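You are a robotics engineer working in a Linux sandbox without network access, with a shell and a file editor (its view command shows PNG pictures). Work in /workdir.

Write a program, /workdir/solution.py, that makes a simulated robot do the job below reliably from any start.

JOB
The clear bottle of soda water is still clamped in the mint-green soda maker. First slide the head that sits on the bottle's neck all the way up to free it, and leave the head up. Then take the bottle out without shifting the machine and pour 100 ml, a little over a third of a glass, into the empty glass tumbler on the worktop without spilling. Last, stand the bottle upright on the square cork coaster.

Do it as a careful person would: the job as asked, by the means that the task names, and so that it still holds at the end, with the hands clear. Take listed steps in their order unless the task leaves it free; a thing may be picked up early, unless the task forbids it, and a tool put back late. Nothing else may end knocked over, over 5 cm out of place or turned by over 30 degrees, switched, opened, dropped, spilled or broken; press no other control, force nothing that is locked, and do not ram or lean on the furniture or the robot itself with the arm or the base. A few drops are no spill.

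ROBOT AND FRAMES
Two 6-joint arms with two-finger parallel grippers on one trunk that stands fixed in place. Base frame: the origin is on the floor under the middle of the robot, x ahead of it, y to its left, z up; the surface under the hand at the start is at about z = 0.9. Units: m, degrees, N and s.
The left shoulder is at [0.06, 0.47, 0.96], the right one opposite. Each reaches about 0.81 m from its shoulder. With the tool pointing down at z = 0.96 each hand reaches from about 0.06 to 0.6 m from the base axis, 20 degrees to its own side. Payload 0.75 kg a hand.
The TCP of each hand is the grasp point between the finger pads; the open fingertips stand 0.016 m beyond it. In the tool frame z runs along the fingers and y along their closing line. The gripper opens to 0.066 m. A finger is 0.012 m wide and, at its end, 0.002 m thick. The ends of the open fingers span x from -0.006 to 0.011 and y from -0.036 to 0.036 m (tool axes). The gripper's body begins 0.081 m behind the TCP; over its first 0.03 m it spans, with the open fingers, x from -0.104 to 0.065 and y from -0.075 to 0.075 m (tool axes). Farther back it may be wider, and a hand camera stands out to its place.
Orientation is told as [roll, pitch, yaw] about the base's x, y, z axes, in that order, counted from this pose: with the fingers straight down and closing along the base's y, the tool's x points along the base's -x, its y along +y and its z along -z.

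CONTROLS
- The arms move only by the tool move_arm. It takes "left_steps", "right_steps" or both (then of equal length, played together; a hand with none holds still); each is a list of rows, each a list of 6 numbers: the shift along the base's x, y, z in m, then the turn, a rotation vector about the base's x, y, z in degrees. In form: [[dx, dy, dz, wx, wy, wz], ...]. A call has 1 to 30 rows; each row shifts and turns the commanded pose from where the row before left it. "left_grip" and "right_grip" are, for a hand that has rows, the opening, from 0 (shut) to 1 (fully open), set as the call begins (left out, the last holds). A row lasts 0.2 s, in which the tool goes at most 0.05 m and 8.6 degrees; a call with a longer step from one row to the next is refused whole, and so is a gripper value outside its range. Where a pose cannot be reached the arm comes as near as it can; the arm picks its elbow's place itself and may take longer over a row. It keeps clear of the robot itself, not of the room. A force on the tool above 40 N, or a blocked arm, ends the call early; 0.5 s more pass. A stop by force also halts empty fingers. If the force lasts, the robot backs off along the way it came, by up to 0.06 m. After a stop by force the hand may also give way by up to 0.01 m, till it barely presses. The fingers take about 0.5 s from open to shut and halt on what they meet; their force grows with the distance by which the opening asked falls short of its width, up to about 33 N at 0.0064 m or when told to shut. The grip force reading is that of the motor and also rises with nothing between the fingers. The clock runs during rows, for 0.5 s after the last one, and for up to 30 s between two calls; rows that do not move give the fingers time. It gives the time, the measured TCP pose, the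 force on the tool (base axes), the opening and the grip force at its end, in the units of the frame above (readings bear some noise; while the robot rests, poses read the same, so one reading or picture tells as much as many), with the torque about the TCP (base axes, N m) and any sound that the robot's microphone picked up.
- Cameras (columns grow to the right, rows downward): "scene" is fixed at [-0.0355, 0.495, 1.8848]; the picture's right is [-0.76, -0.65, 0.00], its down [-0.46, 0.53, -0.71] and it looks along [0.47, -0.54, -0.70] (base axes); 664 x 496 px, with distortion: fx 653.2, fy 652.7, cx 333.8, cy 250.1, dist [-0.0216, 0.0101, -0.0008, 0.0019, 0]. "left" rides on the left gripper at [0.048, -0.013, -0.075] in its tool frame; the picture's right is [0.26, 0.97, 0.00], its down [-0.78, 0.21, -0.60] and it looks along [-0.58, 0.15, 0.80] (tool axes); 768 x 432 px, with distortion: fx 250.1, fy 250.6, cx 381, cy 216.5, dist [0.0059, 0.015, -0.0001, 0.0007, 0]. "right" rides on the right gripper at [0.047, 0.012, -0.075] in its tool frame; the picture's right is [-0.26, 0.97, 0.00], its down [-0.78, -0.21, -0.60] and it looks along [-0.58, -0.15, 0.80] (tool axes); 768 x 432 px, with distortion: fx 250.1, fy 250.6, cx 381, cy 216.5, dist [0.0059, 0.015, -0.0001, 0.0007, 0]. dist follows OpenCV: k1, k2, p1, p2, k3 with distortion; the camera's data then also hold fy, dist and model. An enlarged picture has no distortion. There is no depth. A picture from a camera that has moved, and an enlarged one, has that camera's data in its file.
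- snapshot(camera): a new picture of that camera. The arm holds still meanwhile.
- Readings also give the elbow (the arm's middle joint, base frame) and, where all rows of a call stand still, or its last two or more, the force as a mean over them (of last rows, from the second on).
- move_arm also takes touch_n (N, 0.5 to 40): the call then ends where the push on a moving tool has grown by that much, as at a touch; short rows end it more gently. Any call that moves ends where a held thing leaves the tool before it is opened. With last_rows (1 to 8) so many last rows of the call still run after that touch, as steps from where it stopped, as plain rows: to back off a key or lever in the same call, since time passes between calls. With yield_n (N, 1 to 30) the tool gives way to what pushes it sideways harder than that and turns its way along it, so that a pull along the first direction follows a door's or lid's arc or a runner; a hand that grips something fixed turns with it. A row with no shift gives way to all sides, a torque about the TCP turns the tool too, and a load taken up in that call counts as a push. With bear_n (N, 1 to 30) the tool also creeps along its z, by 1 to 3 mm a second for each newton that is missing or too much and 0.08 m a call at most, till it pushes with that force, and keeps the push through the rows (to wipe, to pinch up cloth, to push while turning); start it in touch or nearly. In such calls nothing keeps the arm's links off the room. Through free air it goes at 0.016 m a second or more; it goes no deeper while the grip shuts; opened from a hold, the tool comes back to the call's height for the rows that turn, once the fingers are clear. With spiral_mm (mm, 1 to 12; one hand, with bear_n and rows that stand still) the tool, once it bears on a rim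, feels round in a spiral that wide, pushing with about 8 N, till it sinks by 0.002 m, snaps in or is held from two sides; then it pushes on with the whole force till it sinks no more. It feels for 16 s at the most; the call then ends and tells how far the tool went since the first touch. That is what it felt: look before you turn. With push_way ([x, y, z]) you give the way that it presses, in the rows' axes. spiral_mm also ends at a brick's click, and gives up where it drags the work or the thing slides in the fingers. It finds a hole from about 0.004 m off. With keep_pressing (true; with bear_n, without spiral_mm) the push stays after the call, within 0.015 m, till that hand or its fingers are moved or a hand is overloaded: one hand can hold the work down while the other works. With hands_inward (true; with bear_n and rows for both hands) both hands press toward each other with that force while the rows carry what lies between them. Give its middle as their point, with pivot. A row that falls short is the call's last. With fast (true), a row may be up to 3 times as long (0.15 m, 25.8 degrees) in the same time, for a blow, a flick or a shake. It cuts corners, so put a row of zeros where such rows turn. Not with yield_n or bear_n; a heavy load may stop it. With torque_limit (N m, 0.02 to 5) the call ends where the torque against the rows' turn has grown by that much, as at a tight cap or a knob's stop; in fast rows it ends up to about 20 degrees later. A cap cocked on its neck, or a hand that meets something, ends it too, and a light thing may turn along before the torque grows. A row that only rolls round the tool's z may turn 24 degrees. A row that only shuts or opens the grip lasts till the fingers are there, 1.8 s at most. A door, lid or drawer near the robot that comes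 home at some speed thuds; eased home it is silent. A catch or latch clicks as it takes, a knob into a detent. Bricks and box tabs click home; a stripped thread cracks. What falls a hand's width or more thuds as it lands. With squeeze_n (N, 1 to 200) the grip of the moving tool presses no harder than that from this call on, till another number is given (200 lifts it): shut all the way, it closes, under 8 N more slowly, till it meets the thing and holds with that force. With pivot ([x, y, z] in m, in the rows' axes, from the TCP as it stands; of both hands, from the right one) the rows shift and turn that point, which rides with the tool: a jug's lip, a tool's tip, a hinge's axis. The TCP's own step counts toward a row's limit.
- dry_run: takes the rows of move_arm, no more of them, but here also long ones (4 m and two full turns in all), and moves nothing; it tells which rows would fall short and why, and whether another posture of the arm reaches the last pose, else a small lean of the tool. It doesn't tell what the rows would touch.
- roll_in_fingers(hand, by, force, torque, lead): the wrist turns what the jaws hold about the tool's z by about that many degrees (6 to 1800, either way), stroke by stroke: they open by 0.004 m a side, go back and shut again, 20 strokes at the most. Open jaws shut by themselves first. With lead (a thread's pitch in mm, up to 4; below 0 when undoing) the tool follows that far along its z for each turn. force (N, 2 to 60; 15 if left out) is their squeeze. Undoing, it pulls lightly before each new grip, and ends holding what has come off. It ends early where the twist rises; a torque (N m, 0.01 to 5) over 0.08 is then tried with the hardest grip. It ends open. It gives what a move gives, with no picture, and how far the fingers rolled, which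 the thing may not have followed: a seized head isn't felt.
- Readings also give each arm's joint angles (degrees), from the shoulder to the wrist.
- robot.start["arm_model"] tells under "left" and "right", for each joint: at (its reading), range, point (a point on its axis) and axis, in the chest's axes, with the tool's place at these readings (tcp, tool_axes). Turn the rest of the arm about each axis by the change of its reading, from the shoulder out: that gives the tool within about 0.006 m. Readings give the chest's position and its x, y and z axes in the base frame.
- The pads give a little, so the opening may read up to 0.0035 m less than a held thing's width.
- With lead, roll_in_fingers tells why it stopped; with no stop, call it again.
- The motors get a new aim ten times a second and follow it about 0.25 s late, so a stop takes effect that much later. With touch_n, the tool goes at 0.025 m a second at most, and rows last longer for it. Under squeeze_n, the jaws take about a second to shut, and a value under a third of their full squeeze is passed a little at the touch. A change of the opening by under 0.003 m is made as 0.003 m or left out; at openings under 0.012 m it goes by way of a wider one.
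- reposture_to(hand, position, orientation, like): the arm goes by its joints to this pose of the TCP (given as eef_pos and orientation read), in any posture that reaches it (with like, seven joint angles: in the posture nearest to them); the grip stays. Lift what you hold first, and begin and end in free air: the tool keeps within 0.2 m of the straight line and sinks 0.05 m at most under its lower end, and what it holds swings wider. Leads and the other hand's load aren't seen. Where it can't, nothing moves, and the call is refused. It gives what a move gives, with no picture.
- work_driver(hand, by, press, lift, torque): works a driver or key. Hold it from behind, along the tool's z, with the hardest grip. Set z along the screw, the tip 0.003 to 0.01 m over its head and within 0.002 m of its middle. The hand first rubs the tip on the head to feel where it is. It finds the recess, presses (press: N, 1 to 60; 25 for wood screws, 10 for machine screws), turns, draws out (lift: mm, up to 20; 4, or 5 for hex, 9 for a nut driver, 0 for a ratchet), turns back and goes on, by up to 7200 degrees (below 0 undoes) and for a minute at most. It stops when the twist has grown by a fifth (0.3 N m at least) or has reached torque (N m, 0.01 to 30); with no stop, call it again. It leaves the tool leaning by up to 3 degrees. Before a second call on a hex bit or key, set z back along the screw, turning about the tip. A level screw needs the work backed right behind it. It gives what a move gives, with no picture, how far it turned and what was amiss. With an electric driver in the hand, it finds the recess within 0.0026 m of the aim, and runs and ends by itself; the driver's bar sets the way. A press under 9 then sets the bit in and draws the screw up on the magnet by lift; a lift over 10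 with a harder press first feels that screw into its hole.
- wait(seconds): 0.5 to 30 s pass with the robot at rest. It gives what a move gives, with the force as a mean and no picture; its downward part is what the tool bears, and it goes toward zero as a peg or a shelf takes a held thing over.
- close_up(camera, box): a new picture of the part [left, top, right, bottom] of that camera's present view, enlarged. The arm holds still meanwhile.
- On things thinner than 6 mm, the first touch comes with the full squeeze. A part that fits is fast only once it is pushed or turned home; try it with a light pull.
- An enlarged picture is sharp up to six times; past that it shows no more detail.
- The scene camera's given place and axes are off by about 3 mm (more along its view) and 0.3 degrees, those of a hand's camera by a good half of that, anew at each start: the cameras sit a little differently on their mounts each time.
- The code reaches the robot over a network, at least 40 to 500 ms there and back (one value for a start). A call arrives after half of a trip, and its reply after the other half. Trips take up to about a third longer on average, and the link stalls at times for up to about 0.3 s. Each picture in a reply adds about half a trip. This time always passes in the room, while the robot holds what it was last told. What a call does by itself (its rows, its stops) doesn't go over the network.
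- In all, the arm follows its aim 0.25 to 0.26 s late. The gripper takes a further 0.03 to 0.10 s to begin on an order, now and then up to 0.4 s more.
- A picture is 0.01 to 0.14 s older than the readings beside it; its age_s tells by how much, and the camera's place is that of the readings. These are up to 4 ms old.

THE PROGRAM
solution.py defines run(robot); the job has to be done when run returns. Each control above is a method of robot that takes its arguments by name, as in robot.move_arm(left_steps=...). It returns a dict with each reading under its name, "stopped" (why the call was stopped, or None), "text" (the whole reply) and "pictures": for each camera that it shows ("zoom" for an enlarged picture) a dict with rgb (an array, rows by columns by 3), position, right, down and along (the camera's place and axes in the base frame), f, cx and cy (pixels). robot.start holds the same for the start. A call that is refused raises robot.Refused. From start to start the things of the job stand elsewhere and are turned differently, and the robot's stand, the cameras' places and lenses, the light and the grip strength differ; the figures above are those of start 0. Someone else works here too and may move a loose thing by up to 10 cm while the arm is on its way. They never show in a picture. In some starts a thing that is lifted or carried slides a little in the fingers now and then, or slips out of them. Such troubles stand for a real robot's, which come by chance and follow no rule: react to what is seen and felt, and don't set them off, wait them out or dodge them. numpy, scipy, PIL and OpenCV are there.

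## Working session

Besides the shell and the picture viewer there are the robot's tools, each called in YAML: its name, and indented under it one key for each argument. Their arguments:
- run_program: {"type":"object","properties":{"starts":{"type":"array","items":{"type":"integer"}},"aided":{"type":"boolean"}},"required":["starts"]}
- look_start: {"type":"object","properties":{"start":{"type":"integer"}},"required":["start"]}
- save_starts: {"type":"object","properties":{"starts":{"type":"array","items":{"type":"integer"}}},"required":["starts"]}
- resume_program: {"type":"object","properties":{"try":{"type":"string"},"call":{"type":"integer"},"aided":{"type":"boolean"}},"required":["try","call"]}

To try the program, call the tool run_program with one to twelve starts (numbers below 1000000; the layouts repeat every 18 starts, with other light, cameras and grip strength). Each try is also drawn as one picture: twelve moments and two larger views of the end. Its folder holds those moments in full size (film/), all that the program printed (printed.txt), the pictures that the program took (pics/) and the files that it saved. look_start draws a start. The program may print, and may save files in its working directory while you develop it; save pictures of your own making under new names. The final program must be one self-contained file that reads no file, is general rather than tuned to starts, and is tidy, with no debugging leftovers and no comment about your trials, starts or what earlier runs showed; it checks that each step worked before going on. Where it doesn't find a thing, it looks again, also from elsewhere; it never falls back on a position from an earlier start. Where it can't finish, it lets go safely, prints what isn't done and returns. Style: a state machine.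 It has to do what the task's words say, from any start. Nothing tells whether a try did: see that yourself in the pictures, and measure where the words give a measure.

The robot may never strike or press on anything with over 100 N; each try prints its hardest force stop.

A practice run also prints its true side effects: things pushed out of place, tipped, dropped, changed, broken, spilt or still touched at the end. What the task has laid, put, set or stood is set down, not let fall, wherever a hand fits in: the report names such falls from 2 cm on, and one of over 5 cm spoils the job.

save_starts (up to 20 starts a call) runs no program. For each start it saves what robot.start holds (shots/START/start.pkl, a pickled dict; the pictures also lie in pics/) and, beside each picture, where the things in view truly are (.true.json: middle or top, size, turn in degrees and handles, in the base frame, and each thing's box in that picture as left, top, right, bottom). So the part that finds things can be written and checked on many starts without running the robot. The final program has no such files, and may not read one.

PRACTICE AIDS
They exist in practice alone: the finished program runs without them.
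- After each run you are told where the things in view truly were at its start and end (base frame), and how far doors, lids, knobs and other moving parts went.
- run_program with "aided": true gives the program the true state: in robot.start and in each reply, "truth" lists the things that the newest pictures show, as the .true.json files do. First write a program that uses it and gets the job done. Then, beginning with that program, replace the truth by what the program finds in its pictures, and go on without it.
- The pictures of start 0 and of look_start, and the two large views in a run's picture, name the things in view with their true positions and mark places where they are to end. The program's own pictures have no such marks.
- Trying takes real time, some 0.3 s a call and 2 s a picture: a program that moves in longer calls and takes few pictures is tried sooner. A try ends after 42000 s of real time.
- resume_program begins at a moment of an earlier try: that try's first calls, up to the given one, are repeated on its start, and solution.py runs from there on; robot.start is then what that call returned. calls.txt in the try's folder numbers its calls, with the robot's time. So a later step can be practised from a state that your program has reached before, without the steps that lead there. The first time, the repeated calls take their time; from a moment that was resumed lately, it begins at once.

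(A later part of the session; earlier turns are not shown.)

```bash
cd /workdir; sed -n 1,420p dev/job.py
```

```text
PORTION = 100.0             # ml
FIRST_TILT = 72.0           # degrees; no water runs yet, and from here on the wrist alone tilts the bottle
LAST_TILT = 105.0           # degrees; the bottle is empty
YIELD = 20.0                # ml that leave the bottle for each degree of tilt
LEAST_LIP = {'left': 0.007, 'right': 0.009}      # how far the mouth has to stand above the TCP, to carry and to pour
WRIST = np.array([0, 0, 0, 1, 1, 1])
HOMES = {'left': (np.array([0.28, 0.29, 1.17]), tool_axes(-20, 25, 180)),
         'right': (np.array([0.33, -0.33, 1.19]), tool_axes(0, 30, 180))}


def level_posture(arm, point, swing):
    """A rough posture for a level hand at this point, turned outward from the arm's own bearing."""
    azimuth = arm.bearing(point) - arm.sign * swing / 2
    return np.array([-azimuth, 0, 110, -120, 50, -50.0]) if arm.sign > 0 else np.array([azimuth, 0, 110, 115, -60, 60.0])


class Job:
    """The state machine. Each state is a method that does one step, checks it and names the next state."""

    def __init__(self, robot):
        self.robot = robot
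        self.left, self.right = Arm(robot, 'left'), Arm(robot, 'right')
        self.cast = colour_cast(robot.start['pictures']['scene'])
        self.scene = Cam(robot.start['pictures']['scene'], self.cast)
        self.worktop = self.machine = self.tumbler = self.coaster = None
        self.views = []
        self.bottle = None                  # its foot, while it stands outside the machine
        self.holder = self.hold = None      # the arm that has the bottle, and how
        self.azimuth = 0.0                  # of the hand that pours
        self.tilt = self.furthest = FIRST_TILT
        self.poured = 0.0
        self.felt = None                    # how far the left finger felt the head rise
        self.at_machine = self.head_up = self.taken_out = self.filled = self.placed = False
        self.mishaps = self.regrips = 0

    # Looking

    def zoom(self, point, half):
        """An enlarged scene picture that reaches so far above and below this point."""
        return Cam(self.robot.close_up(camera='scene', box=box_around(self.scene, point, half))['pictures']['zoom'], self.cast)

    def overlook(self, arm):
        """A picture of the worktop from this free hand, which nods at its home for it."""
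        p, R = HOMES[arm.side]
        self.go_home(arm)
        arm.go((p, turn(np.cross(UP, R[:, 2]), 25) @ R))
        cam = arm.look(self.worktop)
        arm.go((p, R))
        return cam

    def pictures_of(self, point, hands):
        """Pictures of this place from above and from these hands; then, if those do not do, from elsewhere."""
        yield [self.zoom(point + 0.05 * UP, 0.16)] + [arm.look(self.worktop) for arm in hands]
        cams = [arm.look(self.worktop) if arm is self.holder else self.overlook(arm) for arm in (self.left, self.right)]
        yield cams + [self.zoom(point + 0.05 * UP, 0.2)]

    def places(self, near=None):
        """Spots of the worktop where a loose thing can stand, all or those near a point."""
        spots = self.machine.at(lattice((-0.22, -0.75, 0), (0.1, 0.1, 0), 0.005))
        local = (spots - self.machine.origin) @ self.machine.axes
        keep = (local[:, 0] < BASE[0][0] - 0.025) | (local[:, 1] < BASE[0][1] - 0.025)
        return spots[keep if near is None else keep & (np.linalg.norm((spots - near)[:, :2], axis=1) < 0.15)]

    def locate(self, name, near, hands=(), needed=True):
        """Where the tumbler, the coaster or the standing bottle is now; unless a sight is needed, a hidden one keeps its place."""
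        for cams in self.pictures_of(near, hands):
            keep_cams(self, name, cams, near, self.places(near))
            if name == 'coaster':
                place, quality = find_coaster(cams, self.places(near))
            elif name == 'bottle':
                place, quality = find_vessel_again(cams, BOTTLE, self.places(near), near, self.tumbler + TUMBLER_POINTS)
            else:
                bottle = self.bottle + BOTTLE_POINTS if self.holder is None else self.hold.points(self.holder.pose())
                place, quality = find_vessel_again(cams, TUMBLER, self.places(near), near, bottle)
            note('locate', name, len(cams), place, round(quality, 2), place is not None and ((place - near) * 1000).round(1))
            if quality > 0.6:
                return place
            if quality > 0.3 and apart(place, near) < 0.008:
                return (place + near) / 2
        if needed:
            raise Halt(f'the {name} is not to be seen')
        return near

    def head_lift(self):
        """How far the head stands above its lowest place, or None if that cannot be seen."""
        cams = [self.zoom(self.machine.at([0, -0.05, 0.27]), 0.12), self.left.look(self.worktop)]
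        fits = [fit_machine(cams, Machine(*self.machine.pose[:3], lift), free=(0, 1, 2, 3)) for lift in np.linspace(0, HEAD_TRAVEL, 5)]
        machine, agreeing = max(fits, key=lambda fit: fit[1][2])
        note('head_lift', machine.pose, agreeing, [(round(m.lift, 4), a[2]) for m, a in fits])
        return machine.lift if agreeing[2] >= 15 and agreeing[1] >= 20 else None

    def sight_mouth(self, arm, hold):
        """Bring the hold up to date by the height of the mouth; false if that has sunk out of sight between the fingers."""
        p, R = arm.pose()
        mouth, quality = find_mouth(arm.close_up_of(p + R @ [0.012, 0, 0], 0.025), (p, R), hold.mouth())
        note('mouth', (mouth * 1000).round(1), round(quality, 2), (hold.mouth() * 1000).round(1), arm.gap)
        if quality > 0.3:
            hold.foot = hold.foot + (mouth[0] - hold.mouth()[0]) * hold.axes[:, 2]
        if hold.shown is None:
            hold.shown = quality
        return quality > min(0.3, 0.6 * hold.shown)

    def foot_in_machine(self, cams):
        """Where the bottle stands in the machine: in its seat, or on the seat's ring after a slip; None if it is not seen there."""
        seat = self.machine.at([0, 0, SEAT_HEIGHT])
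        foot, quality = fit_vessel(cams, BOTTLE, self.machine.at([-0.028, 0, RING_HEIGHT]))
        note('ring', foot, quality)
        if quality > 0.4 and apart(foot, seat) > 0.015:
            return foot
        foot, quality = fit_vessel(cams, BOTTLE, seat)
        note('seat', foot, quality)
        return seat if quality > 0.3 and apart(foot, seat) < 0.015 else None

    # Planning

    def room(self, points):
        """How far these points are from the machine and from the row of appliances that begins beside it."""
        local = (points - self.machine.origin) @ self.machine.axes
        beside = np.maximum.reduce([0.025 - local[:, 0], local[:, 1] + 0.2, local[:, 2] - 0.25])
        return min(machine_distance(points, self.machine), beside.min())

    def clearance(self, pose, hold=None):
        """How far the hand, and the bottle in it, are from the things on the worktop."""
        points = hand_points(pose, hold)
        vessels = [(self.tumbler, TUMBLER)] + ([] if self.bottle is None else [(self.bottle, BOTTLE)])
        return min(self.room(points), *(cylinder_distance(points, foot, *shape.max(0)) for foot, shape in vessels))

    def travel(self, arm, goal):
        """Joint angles along the lowest way to this pose that keeps clear, or None."""
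        begin, hold = arm.pose(), self.hold if arm is self.holder else None
        margin = min(0.02, self.clearance(begin, hold) - 0.003, self.clearance(goal, hold) - 0.003)
        lowest = 0 if hold is None else TABLE_Z + 0.015 - hold.foot[0]
        clear = np.r_[begin[0][:2], max(begin[0][2], lowest)], begin[1]
        for elbow, height, back in itertools.product((56, 48, 30), (0, 0.245, 0.305), (0, 0.03, 0.06, 0.09, 0.12)):
            over = [(np.r_[max(p[0] - back, min(p[0], 0.305)), p[1], max(p[2], TABLE_Z + height)], R) for p, R in (clear, goal)]
            path = arm.path([clear] + (over if height or back else []) + [goal])
            if path is None or min(q[2] for q in path) < min(elbow, path[0][2] - 3, path[-1][2] - 3):
                continue
            if all(self.clearance(arm.pose(q), hold) >= margin for q in path):
                note('travel', arm.side, height, back, round(margin, 3), round(min(q[2] for q in path)))
                return path
        return None

    def move(self, arm, goal, within=None):
        path = self.travel(arm, goal)
        if path is None:
            raise Halt(f'the {arm.side} hand finds no clear way')
        arm.follow(path)
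        if within is not None:
            arm.settle(path[-1], within)

    def go_home(self, arm):
        if np.linalg.norm(arm.pose()[0] - HOMES[arm.side][0]) > 0.02:
            self.move(arm, HOMES[arm.side])

    def neck_pose(self, arm, foot):
        """How well, and in which pose, this arm best holds the neck of a bottle that stands there; None if it cannot."""
        options = []
        for swing in range(20, 61, 10):
            R = tool_axes(arm.bearing(foot) + arm.sign * swing, 0, 180)
            pose = foot + GRIP_HEIGHT * UP - GRIP_SHORT * R[:, 2], R
            q = arm.solve(*pose, level_posture(arm, foot, swing))
            if q is not None and q[2] > 35 and self.clearance(pose) > 0.006:
                options.append((min(self.clearance(pose), 0.025) - abs(swing - 30) * 1e-4 - max(72 - q[2], 0) * 1e-3, pose))
        return max(options, key=lambda option: option[0], default=(-1, None))

    def parking_place(self, arms):
        """A bare spot of the worktop that these arms reach with ease."""
        options = []
        for local in itertools.product((-0.145, -0.125, -0.1), np.arange(-0.5, 0, 0.015), (0,)):
            foot = self.machine.at(local)
            room = min(apart(foot, self.tumbler) - 0.072, apart(foot, self.coaster) - 0.09, self.room(foot + BOTTLE_POINTS))
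            bare = self.worktop.bare(foot, 0.05)
            if room > 0.012 and bare > 0.8:
                ease = sum(self.neck_pose(arm, foot)[0] for arm in arms)
                options.append((ease + min(room, 0.03) + 0.1 * (bare - 1) - 0.02 * abs(foot[1]), foot))
        merit, foot = max(options, key=lambda option: option[0], default=(-1, None))
        if merit < -0.5:
            raise Halt('there is no free place to stand the bottle')
        return foot

    def steadying_posture(self):
        """The right arm's posture with its fingertips on the column's top, beside the gas button."""
        tip = self.machine.at([-0.0295, -0.139, 0.335])
        for dip in range(20, -12, -2):
            R = tool_axes(self.right.bearing(tip), dip, 166)
            q = self.right.solve(tip - 0.016 * R[:, 2], R, np.array([50, 40, 50, 0, 30, 160.0]))
            if q is not None and q[2] > 19:
                return q
        raise Halt('the right hand cannot reach the machine to steady it')

    def steadying_outlook(self):
        """The right hand's position, axes and rough posture a little short of the column."""
        q = self.steadying_posture()
        p, R = self.right.pose(q)
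        return p - 0.09 * R[:, 2] + 0.02 * UP, R, q

    def pouring_pose(self, azimuth, tilt):
        """The tool pose with the bottle tilted so far to the left, its neck coming down over the tumbler's rim."""
        tilts = (0, 30, 55, FIRST_TILT)
        before, above = np.interp(tilt, tilts, (0.106, 0.084, 0.043, 0.026)), np.interp(tilt, tilts, (0.09, 0.081, 0.062, 0.044))
        neck = self.tumbler + (TUMBLER[-1, 0] + above) * UP - before * heading(azimuth + 90)
        return self.hold.pose(neck, turn(heading(azimuth), -tilt) @ tool_axes(azimuth, 0, 180), NECK_HEIGHT * UP)

    def pouring_azimuths(self):
        """The directions in which the right hand can pour, those with more room and a bent elbow first."""
        right, options = self.right, []
        for azimuth in range(-40, 51, 10):
            swing = right.bearing(self.tumbler) - azimuth
            poses = [self.pouring_pose(azimuth, tilt) for tilt in (0, 30, 55, FIRST_TILT, LAST_TILT)]
            seed = right.solve(*poses[0], level_posture(right, poses[0][0], swing)) if swing > 20 else None
            path = None if seed is None else right.path(poses[1:], seed=seed, spin=8)
            if path is not None and -92 < min(q[4] for q in path) and max(q[4] for q in path) < -12:
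                room = min(self.room(hand_points(right.pose(q), self.hold)) for q in path)
                if room > 0.008:
                    options.append((min(room, 0.025) - 4e-4 * max(60 - min(q[2] for q in path), 0) - 1e-4 * abs(azimuth), azimuth))
        note('azimuths', [(round(merit, 4), azimuth) for merit, azimuth in sorted(options, reverse=True)])
        return [azimuth for _, azimuth in sorted(options, reverse=True)]

    def watch_tumbler(self):
        """Put the left hand where its camera sees the tumbler from the side, past the right hand."""
        height, reach = 0.17, 0.26
        for azimuth in (-35, -25, -45, -15, -55, -5, -65):
            R = tool_axes(azimuth, np.degrees(np.arctan2(height - 0.03, reach)) - 17, 180)
            eye = self.tumbler + height * UP - reach * heading(azimuth)
            if azimuth < self.azimuth - 22 and machine_distance(np.linspace(eye, self.tumbler, 20), self.machine) > 0.028:
                path = self.travel(self.left, (eye - R @ [0.048, -0.013, -0.075], R))
                if path is not None and path[-1][4] > 15:
                    note('watch', azimuth, path[-1].round())
                    self.left.follow(path)
                    return
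        raise Halt('the left hand cannot get a view of the tumbler')

    # Handling the head and the bottle

    def steady_machine(self):
        """Press the shut fingers of the right hand on the column's top."""
        right = self.right
        right.assume(*self.steadying_outlook())
        self.machine, _ = fit_machine(self.views + [right.look(self.worktop)], self.machine)
        above = self.steadying_posture() - [0, 1.8, 0, 0, 0, 0]
        right.grip(0.0, 3)
        self.at_machine = True
        for _ in range(4):
            right.stride(above)
            log(right, 'Rabove', *right.pose(above))
            if np.linalg.norm(right.pose()[0] - right.pose(above)[0]) < 0.005:
                break
        on = right.q + [0, 1.8, 0, 0, 0, 0]
        right.glide(on, step=0.005, free=False)
        log(right, 'Ron', *right.pose(on))
        right.bear(on, -8, [0, 1, 0, 0, 0, 0], 10)
        log(right, 'Rpress', *right.pose(on))

    def push_head_up(self):
        """Lift the head from beneath with one finger, by turning the wrist; tells how far it was felt to rise."""
        left, machine = self.left, self.machine
        R = tool_axes(machine.pose[2] - 12, -2, 270)
        ahead = R[:, 2]
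        p = machine.at([-0.012, -0.055, 0.248 + machine.lift])
        left.go((p - 0.08 * ahead, R), within=0.002)
        left.go((p, R), step=0.01, within=0.0015)
        left.go((p + 0.005 * UP, R), step=0.005, free=False)
        wrist, seed = p + 0.005 * UP - 0.2 * ahead, left.q

        def finger():
            tcp, axes = left.pose()
            return (tcp + 0.016 * axes[:, 2])[2] - 0.033 * abs(axes[2, 1]) - TABLE_Z - HEAD[0][2]

        def posture(rise):
            axes = turn(np.cross(ahead, UP), np.degrees(rise / 0.218)) @ R
            q = left.solve(wrist + 0.2 * axes[:, 2], axes, seed)
            if q is None:
                raise Halt('the left wrist cannot turn far enough')
            return q
        left.bear(posture(0), 13, np.sign(posture(0.03) - posture(0)) * WRIST)
        offset = np.clip(finger() - machine.lift, -0.004, 0.001)
        log(left, 'preload %.1f' % (finger() * 1000))
        rise, trail = 0.0, []
        for count in range(16):
            rest = HEAD_TRAVEL + 0.001 + offset - finger()
            trail.append((rise, rest))
            stalled = rest < 0.008 and any(rise - before > 0.0035 and was - rest < 0.001 for before, was in trail)
            if rest < 0.0002 or stalled or rise > 0.08:
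                break
            step = np.clip(rest - 0.004 if rest > 0.008 else 0.7 * rest, 0.0013, 0.006 if count < 2 else 0.014)
            left.send([left.aim_for(posture(rise + step * t)) for t in eased(step / 0.003)])
            rise += step
            log(left, 'rise %.1f finger %.1f' % (rise * 1000, finger() * 1000))
        return finger() - offset

    def leave_machine(self):
        """Draw the left finger out from under the head, and lift the right hand off the column."""
        left, right = self.left, self.right
        if apart(left.pose()[0], self.machine.at([-0.012, -0.055, 0])) < 0.06:
            p, R = left.pose()
            left.bear(left.q, 0, -left.way * WRIST, 6)
            left.go((p - 0.007 * UP, R), step=0.005, free=False)
            left.go((p - 0.007 * UP - 0.09 * R[:, 2], R), step=0.015)
            log(left, 'back')
        if right.load:
            right.bear(right.q, 0, [0, -1, 0, 0, 0, 0], 8)
            right.glide(right.q - [0, 2, 0.5, 0, 0, 0], step=0.005, free=False)
            log(right, 'Roff')
        right.stride(right.solve(*self.steadying_outlook()))
        log(right, 'Rback')

    def grip_neck(self, arm, pose, foot):
        """Shut the fingers on the straight part of the neck; tells how they hold the bottle."""
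        p, R = pose
        for last in (False, False, True):
            arm.go((p, R), step=0.01, within=0.0012)
            log(arm, 'at neck', p, R)
            arm.grip(0.0, 6)
            log(arm, 'shut', p, R)
            if not 0.027 < arm.gap < 0.042:
                raise Halt("the fingers did not shut on the bottle's neck")
            hold = Hold(arm.pose(), foot)
            self.sight_mouth(arm, hold)
            too_low = hold.mouth()[0] - LIP
            if last or abs(too_low) < 0.0018:
                return hold
            p = np.r_[p[:2], arm.pose()[0][2] + 0.8 * too_low]
            arm.grip(1.0, 4)

    def pick(self, arm, pose, foot, height):
        """Grip the neck in this pose and lift the bottle; if it slides too far, put it down and grip anew."""
        for _ in range(4):
            if arm.gap < 0.06:
                raise Halt(f'the {arm.side} hand is not open')
            self.hold = self.grip_neck(arm, pose, foot)
            self.holder, self.bottle = arm, None
            arm.load, arm.load_place = BOTTLE_WEIGHT, self.hold.foot + self.hold.axes @ (0.05 * UP)
            R = arm.pose()[1]
            arm.go(self.hold.pose(foot + height * UP, R), step=0.005)
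            log(arm, 'lift')
            if self.held_well():
                if abs(self.hold.points(arm.pose(), np.zeros(3))[2] - foot[2] - height) > 0.004:
                    arm.go(self.hold.pose(foot + height * UP, R), step=0.005, within=0.003)
                    log(arm, 'lift more')
                return
            self.let_go(foot, R)
        raise Halt('the bottle keeps sliding in the fingers')

    def held_well(self):
        """Whether the bottle still stands high enough in the fingers."""
        if self.holder.gap < 0.02:
            raise Halt('the bottle has slipped out of the fingers')
        return self.sight_mouth(self.holder, self.hold) and self.hold.mouth()[0] > LEAST_LIP[self.holder.side]

    def release(self):
        arm = self.holder
        arm.load, arm.load_place = 0.0, np.zeros(3)
        self.holder = self.hold = None
        arm.grip(1.0, 5)

    def let_go(self, foot, R):
        """Lower the bottle till it stands there, and open the fingers."""
        arm, pose = self.holder, self.hold.pose(foot, R)
        path = arm.path([pose], step=0.005)
        if path is None:
            raise Halt(f'the {arm.side} hand cannot lower the bottle')
        arm.follow(path, free=False)
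        log(arm, 'touch', *pose)
        arm.bear(path[-1], 0, arm.way, 4)
        self.release()
        log(arm, 'open', *pose)

    def hover(self, foot):
        """Carry the bottle to just above this place; tells the tool's axes there."""
        _, pose = self.neck_pose(self.holder, foot)
        if pose is None:
            raise Halt(f'the {self.holder.side} hand does not reach the place for the bottle')
        self.move(self.holder, self.hold.pose(foot + 0.018 * UP, pose[1]), within=0.002)
        log(self.holder, 'hover')
        return pose[1]

    def set_down(self, foot, axes):
        arm = self.holder
        self.held_well()
        self.let_go(foot, axes)
        self.bottle = foot
        p, R = arm.pose()
        arm.go((p + 0.06 * UP - 0.02 * R[:, 2], R), step=0.015)
        self.go_home(arm)

    def tilt_to(self, tilt, rate, rest=0):
        change, self.tilt = tilt - self.tilt, tilt
        self.right.roll(-change, rate, rest)

    def glimpse(self):
        return self.left.close_up_of(self.tumbler + 0.06 * UP, 0.075)

    def trickle(self, gauge):
        """Tilt on in steps, so that the flow dies down as the level in the tumbler nears the portion."""
        gain, flowing, gap = 0.0, False, self.right.gap
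        while self.poured + 0.3 * gain < PORTION - 4:
            if self.tilt > LAST_TILT:
                raise Halt('no more water comes')
            if abs(self.right.gap - gap) > 0.003:
                raise Halt('the bottle has moved in the fingers')
            wanted = np.clip(0.55 * (PORTION - self.poured), 4, 30)
            self.tilt_to(self.tilt + np.clip(gain / YIELD + (wanted - gain) / 12, 0, 2.5), 1.0, 4)
            self.furthest, cam = self.tilt, gauge.steadied(self.glimpse())
            seen = gauge.read(cam, self.poured - 6, self.poured + 65)
            gain = wanted * flowing if seen is None else max(seen - self.poured, 0)
            self.poured = self.poured + gain if seen is None else seen
            flowing |= gauge.stirred(cam) or gain > 3
            log(self.right, 'tilt %.2f seen %s poured %.1f' % (self.tilt, seen and round(seen, 1), self.poured))
            if seen is None and flowing and self.poured > PORTION - 25:
                return

    # States

    def survey(self):
        """Find the things, and calibrate both arms against the worktop as the scene camera sees it."""
        left, right = self.left, self.right
        aside = np.array([-0.01, -0.02, 0.01]) * self.mishaps
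```

```bash
cd /workdir; sed -n 420,660p dev/job.py
```

```text
        aside = np.array([-0.01, -0.02, 0.01]) * self.mishaps
        left.assume(aside + [0.28, 0.17, 1.18], tool_axes(-25, 30, 180), [70, -19, 110, -52, 53, -115])
        first, self.scene = self.scene, Cam(self.robot.snapshot(camera='scene')['pictures']['scene'], self.cast)
        self.machine = find_machine([self.scene, first]) or find_machine([self.scene]) or find_machine([first])
        if self.machine is None:
            raise Halt('the soda maker is not to be seen')
        right.assume(aside + [0.33, -0.26, 1.18], tool_axes(60, 28, 180), [17, -32, 117, 49, 53, 122])
        above = [first, self.scene] + [self.zoom(self.machine.at([-0.08, y, 0]), 0.16) for y in (-0.15, -0.42)]
        self.worktop = Worktop(above)
        near = [left.look(self.worktop), right.look(self.worktop)]
        left.assume(aside + [0.30, 0.05, 1.16], tool_axes(-30, 20, 230), [77, -4, 101, -69, 47, -160])
        near.append(left.look(self.worktop))
        left.assume(self.machine.at([-0.17, 0.03, 0.2]), tool_axes(-15, 3, 180), [55, -20, 140, -120, 45, -50])
        near.append(left.look(self.worktop))
        right.assume(aside + [0.33, -0.14, 1.2], tool_axes(25, 30, 90), [60, -15, 105, -40, 50, 130])
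        near.append(right.look(self.worktop))
        note('calibration', left.errors[:6].round(1), right.errors[:6].round(1), [len(s[2]) for s in left.sightings], [len(s[2]) for s in right.sightings])
        if not left.sightings or not right.sightings:
            raise Halt("a hand's camera does not know the worktop again")
        self.views = above + near
        self.machine, _ = fit_machine(self.views, self.machine)
        tumbler, clear = find_vessel([self.scene] + near, TUMBLER, self.places())
        coaster, plain = find_coaster([self.scene] + near, self.places())
        note('things', self.machine.pose, tumbler, round(clear, 2), coaster, round(plain, 2))
        if clear < 0.55 or plain < 0.55:
            raise Halt('the tumbler or the coaster is not to be seen')
        self.tumbler, self.coaster = tumbler, coaster
        return 'raise_head'

    def raise_head(self):
        """The right hand holds the light machine down while the left slides the head up."""
        self.felt = None
        self.steady_machine()
        self.felt = self.push_head_up()
        return 'check_head'

    def check_head(self):
        """Take both hands off the machine, and see how far the head has risen."""
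        self.leave_machine()
        lifts = [lift for lift in (self.felt, self.head_lift()) if lift is not None]
        if not lifts:
            raise Halt("the machine's head is not to be seen")
        self.at_machine = False
        if min(lifts) < HEAD_TRAVEL - 0.005:
            self.machine = Machine(*self.machine.pose[:3], max(np.mean(lifts) - 0.003, 0))
            raise Halt('the head is not all the way up')
        self.machine, self.head_up = Machine(*self.machine.pose[:3], HEAD_TRAVEL), True
        return 'take_out'

    def take_out(self):
        """The left hand lifts the bottle by its neck out of the seat and draws it forward."""
        left, right = self.left, self.right
        if right.q[3] < 45:
            home = right.solve(*HOMES['right'], np.array([45, 0, 110, 110, -60, 90.0]))
            right.glide(np.r_[(right.q[:3] + home[:3]) / 2, 0, -15, right.q[5]], step=0.03, spin=5)
            right.glide(home, step=0.04, spin=7, grip=1.0)
            right.look(self.worktop)
        neck = self.machine.at([0, 0, SEAT_HEIGHT + GRIP_HEIGHT])
        R = tool_axes(max(self.machine.pose[2] - 15, left.bearing(neck) + 20), 0, 180)
        ahead = R[:, 2]
        left.go((neck - 0.11 * ahead, R), within=0.002)
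        cams = [left.look(self.worktop), self.zoom(neck, 0.17)]
        self.machine, agreeing = fit_machine(cams, self.machine)
        note('machine', self.machine.pose, agreeing)
        if agreeing.sum() < 40:
            raise Halt('the soda maker is not where it stood')
        foot = self.foot_in_machine(cams)
        if foot is None:
            foot = self.machine.at([0, 0, SEAT_HEIGHT])
        self.pick(left, (foot + GRIP_HEIGHT * UP, R), foot, 0.022)
        ways = [(left.pose()[0] - length * ahead, R) for length in (0.135, 0.11, 0.085)]
        left.go(max(ways, key=lambda pose: min(self.clearance(pose, self.hold), 0.012)), step=0.0125)
        log(left, 'out')
        self.taken_out = True
        return 'park'

    def park(self):
        """Stand the bottle on a free spot, for the right hand to take it."""
        self.go_home(self.right if self.holder is self.left else self.left)
        self.tumbler = self.locate('tumbler', self.tumbler, needed=False)
        self.coaster = self.locate('coaster', self.coaster, needed=False)
        foot = self.parking_place((self.left, self.right))
        note('park', foot)
        self.set_down(foot, self.hover(foot))
        return 'pick_up'

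    def pick_up(self):
        """Take the standing bottle by its neck, with the right hand if that reaches it."""
        if not self.taken_out and self.foot_in_machine([self.zoom(self.machine.at([0, 0, 0.1]), 0.17)]) is not None:
            self.bottle = None
            return 'take_out'
        self.bottle = self.locate('bottle', self.bottle, needed=False)
        self.tumbler = self.locate('tumbler', self.tumbler, needed=False)
        arm = self.right if self.neck_pose(self.right, self.bottle)[1] is not None else self.left
        _, pose = self.neck_pose(arm, self.bottle)
        if pose is None:
            raise Halt('no hand reaches the bottle')
        p, R = pose
        self.move(arm, (p + 0.05 * UP - 0.05 * R[:, 2], R), within=0.003)
        before, self.bottle = self.bottle, self.locate('bottle', self.bottle, [arm])
        if apart(before, self.bottle) > 0.015 or np.linalg.norm(arm.pose()[0] - p) > 0.1:
            raise Halt('the bottle is not where it stood')
        foot = np.r_[self.bottle[:2], TABLE_Z + COASTER_HEIGHT * (apart(self.bottle, self.coaster) < COASTER_SIDE / 2)]
        p = foot + GRIP_HEIGHT * UP - GRIP_SHORT * R[:, 2]
        arm.go((p - 0.03 * R[:, 2] + 0.003 * UP, R), step=0.015)
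        self.pick(arm, (p, R), foot, 0.02)
        self.taken_out = True
        return self.next_state()

    def aim(self):
        """Bring the upright bottle beside the tumbler, and the left camera to where it sees the level."""
        self.go_home(self.left)
        self.tumbler = self.locate('tumbler', self.tumbler, needed=False)
        for self.azimuth in self.pouring_azimuths():
            path = self.travel(self.right, self.pouring_pose(self.azimuth, 0))
            if path is not None:
                break
        else:
            raise Halt('the right hand cannot bring the bottle over the tumbler')
        self.right.follow(path)
        log(self.right, 'beside', *self.pouring_pose(self.azimuth, 0))
        if not self.held_well() and self.regrips < 2:
            self.regrips += 1
            return 'park'
        self.watch_tumbler()
        before, self.tumbler = self.tumbler, self.locate('tumbler', self.tumbler, [self.left])
        if apart(before, self.tumbler) > 0.015 or apart(self.left.pose()[0], HOMES['left'][0]) < 0.02:
            raise Halt('the tumbler is not where it stood')
        return 'pour'

    def pour(self):
        """Pour while the left camera reads the level; check it at rest, and top up if it falls short."""
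        right = self.right
        try:
            self.tilt = FIRST_TILT
            right.go(*[self.pouring_pose(self.azimuth, tilt) for tilt in (30, 55, FIRST_TILT)], spin=4, within=0.003)
            log(right, 'tilted', *self.pouring_pose(self.azimuth, FIRST_TILT))
            gauge = Gauge(self.glimpse(), self.tumbler)
            note('gauge', ((gauge.foot - self.tumbler) * 1000).round(1), round(gauge.quality, 2))
            keep_gauge(self, gauge)
            if gauge.quality < 0.2:
                raise Halt('the tumbler does not show under the bottle')
            self.furthest -= 5
            for _ in range(3):
                if self.furthest - 1.5 > self.tilt:
                    self.tilt_to(self.furthest - 1.5, 1.5)
                self.trickle(gauge)
                self.tilt_to(self.tilt - 7, 3.0, 8)
                self.poured = gauge.read(gauge.steadied(self.glimpse()), self.poured - 50, self.poured + 50) or self.poured
                log(right, 'at rest %.1f' % self.poured)
                if self.poured > PORTION - 8:
                    break
            self.filled = True
        finally:
            if right.gap > 0.02:
                self.tilt_to(FIRST_TILT, 3.0)
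                right.go(*[self.pouring_pose(self.azimuth, tilt) for tilt in (55, 30, 0)], spin=4)
                log(right, 'upright')
        return 'stand'

    def stand(self):
        """Stand the bottle on the coaster."""
        self.go_home(self.left)
        self.coaster = self.locate('coaster', self.coaster, needed=False)
        axes = self.hover(self.coaster)
        before, self.coaster = self.coaster, self.locate('coaster', self.coaster, needed=False)
        if apart(before, self.coaster) > 0.008:
            raise Halt('the coaster is not where it lay')
        self.set_down(self.coaster, axes)
        return 'check'

    def check(self):
        """With both hands away, see that the bottle stands upright on the coaster."""
        self.bottle = self.locate('bottle', self.bottle, [self.right])
        peeping = self.locate('coaster', self.coaster, [self.right], needed=False)
        if apart(peeping, self.coaster) > 0.03:
            self.coaster = peeping
        if apart(self.bottle, self.coaster) > 0.02:
            raise Halt('the bottle does not stand on the coaster')
        self.placed = True
        return None

    def next_state(self):
        if self.coaster is None:
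            return 'survey'
        if not self.head_up:
            return 'check_head' if self.at_machine else 'raise_head'
        if self.holder is None:
            return 'take_out' if self.bottle is None else 'pick_up'
        if self.holder is self.left:
            return 'park'
        return 'stand' if self.filled else 'aim'

    def recover(self):
        """After a mishap: see whether the bottle is still held, and draw the empty hands back."""
        arm = self.holder
        if arm is not None:
            arm.grip(0.0, 3)
            if arm.gap < 0.02:
                foot = np.r_[self.hold.points(arm.pose(), np.zeros(3))[:2], TABLE_Z]
                self.bottle = foot if apart(foot, self.machine.origin) > 0.03 else None
                self.release()
            elif arm.q[2] < 70:
                arm.fold()
        if self.head_up:
            for arm in (self.left, self.right):
                if arm is not self.holder and arm.q[4] * arm.sign > 0:
                    self.draw_back(arm)
        return self.next_state()

    def draw_back(self, arm):
        """Open this hand, back it away from the bottle and take it home."""
        arm.grip(1.0, 5)
        p, R = arm.pose()
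        if apart(p, self.machine.origin if self.bottle is None else self.bottle) < 0.06:
            arm.go((p - 0.07 * R[:, 2], R), step=0.015)
        self.go_home(arm)

    def give_up(self):
        """Stand the bottle down where that is safe, and leave it."""
        self.recover()
        if self.at_machine:
            self.leave_machine()
        if self.holder is not None:
            self.coaster = self.locate('coaster', self.coaster, needed=False)
            foot = self.coaster if self.holder is self.right else self.parking_place([self.left])
            self.set_down(foot, self.hover(foot))
        return None

    def report(self):
        steps = {'the head is not up': self.head_up,
                 'the bottle is not out of the machine': self.taken_out,
                 f'the tumbler holds {self.poured:.0f} ml instead of {PORTION:.0f}': self.filled and abs(self.poured - PORTION) < 15,
                 'the bottle was not seen standing on the coaster': self.placed}
        missing = [text for text, done in steps.items() if not done]
        print('Not done: ' + '; '.join(missing) + '.' if missing else f'Done, with {self.poured:.0f} ml in the tumbler.')
```

```bash
cd /workdir; cat dev/arm.py dev/shape.py dev/dbg.py
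```

```text
def eased(length):
    """The share of a way that is done after each row, for a way of so many full steps."""
    count = int(length) + 1
    speeds = np.ones(count) if count < 3 else np.r_[0.25, 0.6, np.ones(count - 1), 0.6, 0.25]
    return np.cumsum(speeds) / speeds.sum()


class Arm:
    """One arm, steered in the frame of the scene camera, with its joint errors and friction allowed for."""
    STIFFNESS = np.array([3.2, 3.2, 6.0, 2.0, 2.5, 1.0])    # N m for each degree that a joint is off its aim
    DRAG = np.array([0.15, 0.45, 0.28, 0.24, 0.22, 0.25])   # degrees by which an unloaded joint trails its aim
    SAG = np.array([0.0, 0.17, 0.13, 0.4, 0.3, 0.0])        # degrees for each N m of the arm's own weight

    def __init__(self, robot, side):
        self.robot, self.side = robot, side
        self.sign = 1 if side == 'left' else -1
        self.kin = Kin(robot.start, side)
        self.errors = np.zeros(15)          # joint offsets (6), base shift, camera shift, camera turn
        self.sightings = []
        self.trim = np.zeros((2, 6))        # learnt lead of each joint, going down and going up
        self.way = np.zeros(6)              # in which direction each joint last moved
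        self.load = 0.0                     # N, downward
        self.load_place = np.zeros(3)       # where it acts, in the tool frame
        self.take(robot.start)
        self.aim = self.aim_for(self.q)
        self.camera, self.camera_q = Cam(robot.start['pictures'][side]), self.q
        self.cast = colour_cast(robot.start['pictures'][side])

    def take(self, reply):
        s = self.side
        self.reply = reply
        self.read = np.array(reply[s + '_eef_pos'], float), from_rpy(reply[s + '_orientation'])
        self.q = np.array(reply[s + '_joint angles'], float)[self.kin.live]
        self.gap = reply[s + '_finger_gap']
        self.force = np.array(reply.get(s + '_mean force', reply[s + '_contact_force']), float)
        return reply

    # Where the hand truly is

    def pose(self, q=None):
        p, R = self.kin.fk((self.q if q is None else q) + self.errors[:6])
        return p + self.errors[6:9], R

    def solve(self, p, R, seed=None):
        q = self.kin.ik(p - self.errors[6:9], R, (self.q if seed is None else seed) + self.errors[:6])
        if q is None:
            return None
        q = q - self.errors[:6]
        return q if np.all(q > self.kin.range[:, 0] + 3) and np.all(q < self.kin.range[:, 1] - 3) else None

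    def bearing(self, p):
        """The azimuth of this point from the shoulder."""
        d = p - self.errors[6:9] - self.kin.point[1]
        return np.degrees(np.arctan2(d[1], d[0]))

    def corrected(self, cam, q, errors):
        (p0, R0), (p1, R1) = self.kin.fk(q), self.kin.fk(q + errors[:6])
        change = R1 @ Rot.from_rotvec(np.radians(errors[12:])).as_matrix() @ R0.T
        place = p1 + change @ (cam.pos - p0) + errors[6:9] + R1 @ errors[9:12]
        return moved(cam, np.r_[place - cam.pos, Rot.from_matrix(change).as_rotvec()])

    def look(self, worktop):
        """A picture from the hand at its true place; where the worktop shows, it refines the calibration."""
        told = Cam(self.robot.snapshot(camera=self.side)['pictures'][self.side], self.cast)
        found = worktop.locate(self.corrected(told, self.q, self.errors))
        if found is not None:
            self.sightings.append((told, self.q, found[1][::3], found[2][::3]))
            self.calibrate()
        return self.corrected(told, self.q, self.errors)

    def close_up_of(self, point, half):
        """An enlarged picture from the hand that reaches so far above and below this point."""
        cam = self.corrected(self.camera, self.camera_q, self.errors)
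        (p0, R0), (p1, R1) = self.pose(self.camera_q), self.pose()
        box = box_around(cam, p0 + R0 @ R1.T @ (point - p1), half)
        told = Cam(self.robot.close_up(camera=self.side, box=box)['pictures']['zoom'], self.cast)
        return self.corrected(told, self.q, self.errors)

    def calibrate(self):
        spread = np.r_[[1.5, 1.5, 1.5, 3, 3, 3], [0.005] * 3, [0.002] * 3, [0.2] * 3]

        def misfit(x):
            terms = [(self.corrected(cam, q, x * spread).project(points) - uv).ravel() * 3 / np.sqrt(len(uv) + 10)
                     for cam, q, points, uv in self.sightings]
            return np.concatenate(terms + [x])
        self.errors = least_squares(misfit, self.errors / spread).x * spread

    # Moving

    def aim_for(self, q):
        """The pose that must be commanded for the joints to come to rest at q."""
        p, R, points, axes = self.kin.chain(q)

        def torque(force, place, joints=6):
            return np.einsum('ij,ij->i', np.cross(place - points, -force * UP), axes) * (np.arange(6) < joints)
        own = torque(8, (points[1] + points[2]) / 2, 2) + torque(7, (points[2] + points[4]) / 2, 3) + torque(9, 0.6 * points[4] + 0.4 * p)
        extra = torque(self.load, p + R @ self.load_place)
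        drag = self.DRAG + 0.31 * np.abs(own + extra) / self.STIFFNESS
        trim = (self.trim[0] * (1 - self.way) + self.trim[1] * (1 + self.way)) / 2
        return self.kin.fk(q + self.way * drag - self.SAG * own - extra / self.STIFFNESS + trim)

    def send(self, aims, grip=None, **options):
        """Play these commanded poses as rows."""
        rows, (p, R) = [], self.aim
        for p1, R1 in aims:
            row = np.r_[p1 - p, rotvec(R1 @ R.T)]
            parts = int(max(np.linalg.norm(row[:3]) / 0.049, np.linalg.norm(row[3:]) / 8.5)) + 1
            rows += [(row / parts).tolist()] * parts
            p, R = p1, R1
        if grip is not None:
            options[self.side + '_grip'] = grip
        for i in range(0, len(rows), 30):
            reply = self.take(self.robot.move_arm(**{self.side + '_steps': rows[i:i + 30]}, **options))
            if reply['stopped']:
                self.aim = self.read
                raise Halt(f"the {self.side} arm was stopped: {reply['stopped']}")
        self.aim = p, R

    def follow(self, path, free=True, **options):
        """Go through these joint angles, one a row; in free air the remaining error is learnt."""
        aims, last, start = [], self.q, self.q
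        for q in path:
            self.way = np.where(np.abs(q - last) > (0.02 if aims else 0.12), np.sign(q - last), self.way)
            aims.append(self.aim_for(q))
            last = q
        self.send(aims, **options)
        if free:
            went = (last - start) * self.way > 0.1
            self.trim[(self.way > 0).astype(int), range(6)] += 0.6 * went * np.clip(last - self.q, -1, 1)
            self.trim = np.clip(self.trim, -2.5, 2.5)

    def path(self, poses, seed=None, step=0.02, spin=5.0):
        """Joint angles along straight lines through these poses, easing in and out; None if out of reach."""
        q = self.q if seed is None else seed
        p, R = self.pose(q)
        knots, lengths = [(p, R)], [0.0]
        for p1, R1 in poses:
            lengths.append(lengths[-1] + 1e-6 + max(np.linalg.norm(p1 - p) / step, np.linalg.norm(rotvec(R1 @ R.T)) / spin))
            knots.append((p1, R1))
            p, R = p1, R1
        path = []
        for s in eased(lengths[-1]) * lengths[-1]:
            i = min(np.searchsorted(lengths, s), len(poses))
            (p0, R0), (p1, R1) = knots[i - 1], knots[i]
            t = (s - lengths[i - 1]) / (lengths[i] - lengths[i - 1])
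            q1 = self.solve(p0 + t * (p1 - p0), Rot.from_rotvec(t * np.radians(rotvec(R1 @ R0.T))).as_matrix() @ R0, q)
            if q1 is None or np.abs(q1 - q).max() > 20:
                return None
            path.append(q1)
            q = q1
        return path

    def go(self, *poses, step=0.02, spin=5.0, within=None, **options):
        path = self.path(poses, step=step, spin=spin)
        if path is None:
            raise Halt(f'the {self.side} arm cannot reach that way')
        self.follow(path, **options)
        if within is not None:
            self.settle(path[-1], within)

    def glide(self, q, step=0.02, spin=5.0, **options):
        """Go straight by the joints to a posture nearby."""
        (p0, R0), (p1, R1) = self.pose(), self.pose(q)
        length = max(np.linalg.norm(p1 - p0) / step, np.abs(q - self.q).max() / spin)
        self.follow([self.q + t * (q - self.q) for t in eased(length)], **options)

    def stride(self, q):
        """Stretch the arm out or draw it in by stairs: shoulder and elbow turning against each other read as a great force."""
        knots = np.linspace(self.q, q, int(abs(q[2] - self.q[2]) / 18) + 2)
        for begin, end in zip(knots, knots[1:]):
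            raised = (begin + end) / 2
            raised[1:3] = np.minimum(begin, end)[1:3] - 1
            self.glide(raised)
            self.glide(end)

    def fold(self):
        """Draw a stretched arm in by one such stair, keeping the hand's axes."""
        R = self.pose()[1]
        for change in ([0, -11, -1, 0, 0, 0], [0, 1, 16, 0, 0, 0]):
            poses = [self.pose(self.q + t * np.array(change)) for t in eased(6)]
            path = [self.solve(p + 0.2 * (R - axes)[:, 2], R) for p, axes in poses]
            if any(q is None for q in path):
                return
            self.follow(path)

    def assume(self, p, R, like):
        """Glide to this pose, in the posture nearest to the given one."""
        q = self.solve(np.asarray(p, float), R, np.array(like, float))
        if q is None:
            raise Halt(f'the {self.side} arm cannot reach its outlook')
        self.glide(q, step=0.04, spin=7)

    def settle(self, q, within):
        for _ in range(4):
            if np.linalg.norm(self.pose()[0] - self.pose(q)[0]) < within:
                return
            self.follow([q, q])

    def bear(self, q, load, way, rows=5):
        """Stay at q while the load and the joints' leads change over to these."""
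        aims, before = [], (self.load, self.way)
        for t in np.linspace(0, 1, rows + 1)[1:]:
            self.load, self.way = before[0] + t * (load - before[0]), before[1] + t * (np.array(way) - before[1])
            aims.append(self.aim_for(q))
        self.send(aims)

    def roll(self, degrees, rate, rest=0):
        """Turn the last joint alone, by so many degrees a row, then keep still for some rows."""
        p, R = self.aim
        aims = [(p, R @ turn(UP, degrees * t)) for t in eased(abs(degrees) / rate)]
        self.send(aims + aims[-1:] * rest)

    def grip(self, opening, rows=4):
        self.send([self.aim] * rows, grip=opening)


BOTTLE = np.array([(0.0, 0.0375), (0.118, 0.0375), (0.169, 0.0173), (0.189, 0.0173)])     # height, radius
TUMBLER = np.array([(0.0, 0.028), (0.1, 0.034)])
TUMBLER_INSIDE = np.array([(0.009, 0.0257), (0.1, 0.0308)])
NECK_HEIGHT = BOTTLE[2, 0]
LIP = 0.013                 # by how much the mouth stands above the TCP; more, and the fingers wedge on the shoulder
GRIP_HEIGHT = BOTTLE[-1, 0] - LIP
GRIP_SHORT = 0.005          # by how much the TCP stays short of the neck's axis, where the fingers are narrow
BOTTLE_WEIGHT = 3.2         # N
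SEAT_HEIGHT = 0.016         # of the bottle's foot in the machine
RING_HEIGHT = 0.026         # of the ring round that seat
COASTER_SIDE, COASTER_HEIGHT = 0.09, 0.005


def ring(radius, count=24):
    angles = np.linspace(0, 2 * np.pi, count, endpoint=False)
    return radius * np.c_[np.cos(angles), np.sin(angles), np.zeros(count)]


def lattice(low, high, pitch=0.02):
    return np.array(list(itertools.product(*[np.linspace(a, b, int((b - a) / pitch) + 2) for a, b in zip(low, high)])))


HAND_POINTS = np.vstack([lattice((-0.04, -0.075, -0.115), (0.065, 0.075, -0.075)),
                         lattice((-0.104, -0.04, -0.125), (-0.04, 0.04, -0.081)),
                         lattice((-0.045, -0.045, -0.24), (0.045, 0.045, -0.115), 0.03)])
BOTTLE_POINTS = np.vstack([ring(np.interp(h, *BOTTLE.T), 16) + h * UP for h in np.linspace(0, 0.189, 14)])
TUMBLER_POINTS = np.vstack([ring(radius) + height * UP for height, radius in TUMBLER])


def hand_points(pose, hold=None):
    """Points all over the hand in this pose, and over the bottle that it holds."""
    points = pose[0] + HAND_POINTS @ pose[1].T
    return points if hold is None else np.vstack([points, hold.points(pose)])


def cylinder_distance(points, foot, height, radius):
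    d = points - foot
    out = np.c_[np.hypot(d[:, 0], d[:, 1]) - radius, d[:, 2] - height]
    return (np.linalg.norm(np.maximum(out, 0), axis=1) + np.minimum(out.max(1), 0)).min()


def machine_distance(points, machine):
    local = (points - machine.origin) @ machine.axes
    return min(np.linalg.norm(np.maximum(np.maximum(low - local, local - high), 0), axis=1).min() for low, high, _ in machine.parts())


class Hold:
    """How the bottle lies in a hand: its foot and axes in the tool frame."""

    def __init__(self, pose, foot):
        p, R = pose
        self.foot, self.axes = (foot - p) @ R, R.T
        self.shown = None       # how well its mouth showed when it was gripped

    def mouth(self):
        return self.foot + self.axes @ (BOTTLE[-1, 0] * UP)

    def points(self, pose, local=BOTTLE_POINTS):
        p, R = pose
        return p + (self.foot + local @ self.axes.T) @ R.T

    def pose(self, place, R, local=np.zeros(3)):
        """The tool pose with these axes that has this point of the bottle at this place."""
        return place - R @ (self.foot + self.axes @ local), R
import pickle,os
T0=os.times().elapsed
np.set_printoptions(suppress=True,precision=4,linewidth=200)
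def log(A,tag,p=None,R=None):
    tp,tR=A.pose(); s=f"{tag}: t={A.reply['time_s']} p={tp.round(4)}"
    if p is not None: s+=f" err={((tp-p)*1000).round(1)}"
    if R is not None: s+=f" rot={rotvec(tR@R.T).round(1)}"
    s+=f" q={A.q.round(0)} gap={A.gap} F={A.force.round(0)}"
    for t in A.reply.get('truth',[]):
        if t['name']=='soda bottle': s+=f" B={t['centre']} tilt={t['tilt']}"
        if t['name']=='tumbler': s+=f" T={t['centre'][:2]}"
        if t['name']=='soda maker head': s+=f" head={t['now']} {t['centre'][:2]}"
    note(s)
def note(*a):
    with open('log.txt','a') as f: print(*a,file=f)
TRUTH={}
def keep_gauge(job,gauge): pickle.dump((job.robot.n,vars(gauge),job.tumbler),open(f'gauge_{job.robot.n}.pkl','wb'))
def keep_cams(job,name,cams,near,places): pickle.dump((name,[vars(c) for c in cams],near,places,dict(TRUTH)),open(f'cams_{job.robot.n}_{name}.pkl','wb'))
class Counted:
    def __init__(self,robot,n=0): self._r=robot; self.n=n; self.start=robot.start; self.Refused=robot.Refused
    def __getattr__(self,k):
        f=getattr(self._r,k)
        def g(**kw):
            self.n+=1; r=f(**kw)
            if 'truth' in r: TRUTH.update({t['name']:t for t in r['truth']})
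            return r
        return g
def keep(job,state):
    r=job.robot; job.robot=job.left.robot=job.right.robot=None
    views=job.views
    if state not in ('raise_head',): job.views=[]
    def plain(o):
        if isinstance(o,(Job,Arm,Kin,Cam,Worktop,Machine,Hold)): return ('obj',type(o).__name__,{k:plain(v) for k,v in vars(o).items()})
        if isinstance(o,list): return [plain(v) for v in o]
        if isinstance(o,tuple): return tuple(plain(v) for v in o)
        return o
    holder=job.holder; job.holder=holder and holder.side
    pickle.dump((r.n,state,plain(job)),open(f'state_{r.n}_{state}.pkl','wb')); job.holder=holder; job.views=views
    job.robot=job.left.robot=job.right.robot=r; note('==',state,'call',r.n,'wall',round(os.times().elapsed-T0))
def restore(path,robot):
    n,state,d=pickle.load(open(path,'rb'))
    def build(o):
        if isinstance(o,tuple) and len(o)==3 and isinstance(o[0],str) and o[0]=='obj':
            c=globals()[o[1]]; x=c.__new__(c); x.__dict__.update({k:build(v) for k,v in o[2].items()}); return x
        if isinstance(o,list): return [build(v) for v in o]
        if isinstance(o,tuple): return tuple(build(v) for v in o)
        return o
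    Job.cast=Arm.cast=1.0; Job.regrips=0; Hold.shown=0.5; job=build(d); job.robot=job.left.robot=job.right.robot=robot and Counted(robot,n); job.holder=job.holder and getattr(job,job.holder)
    return job,state
```

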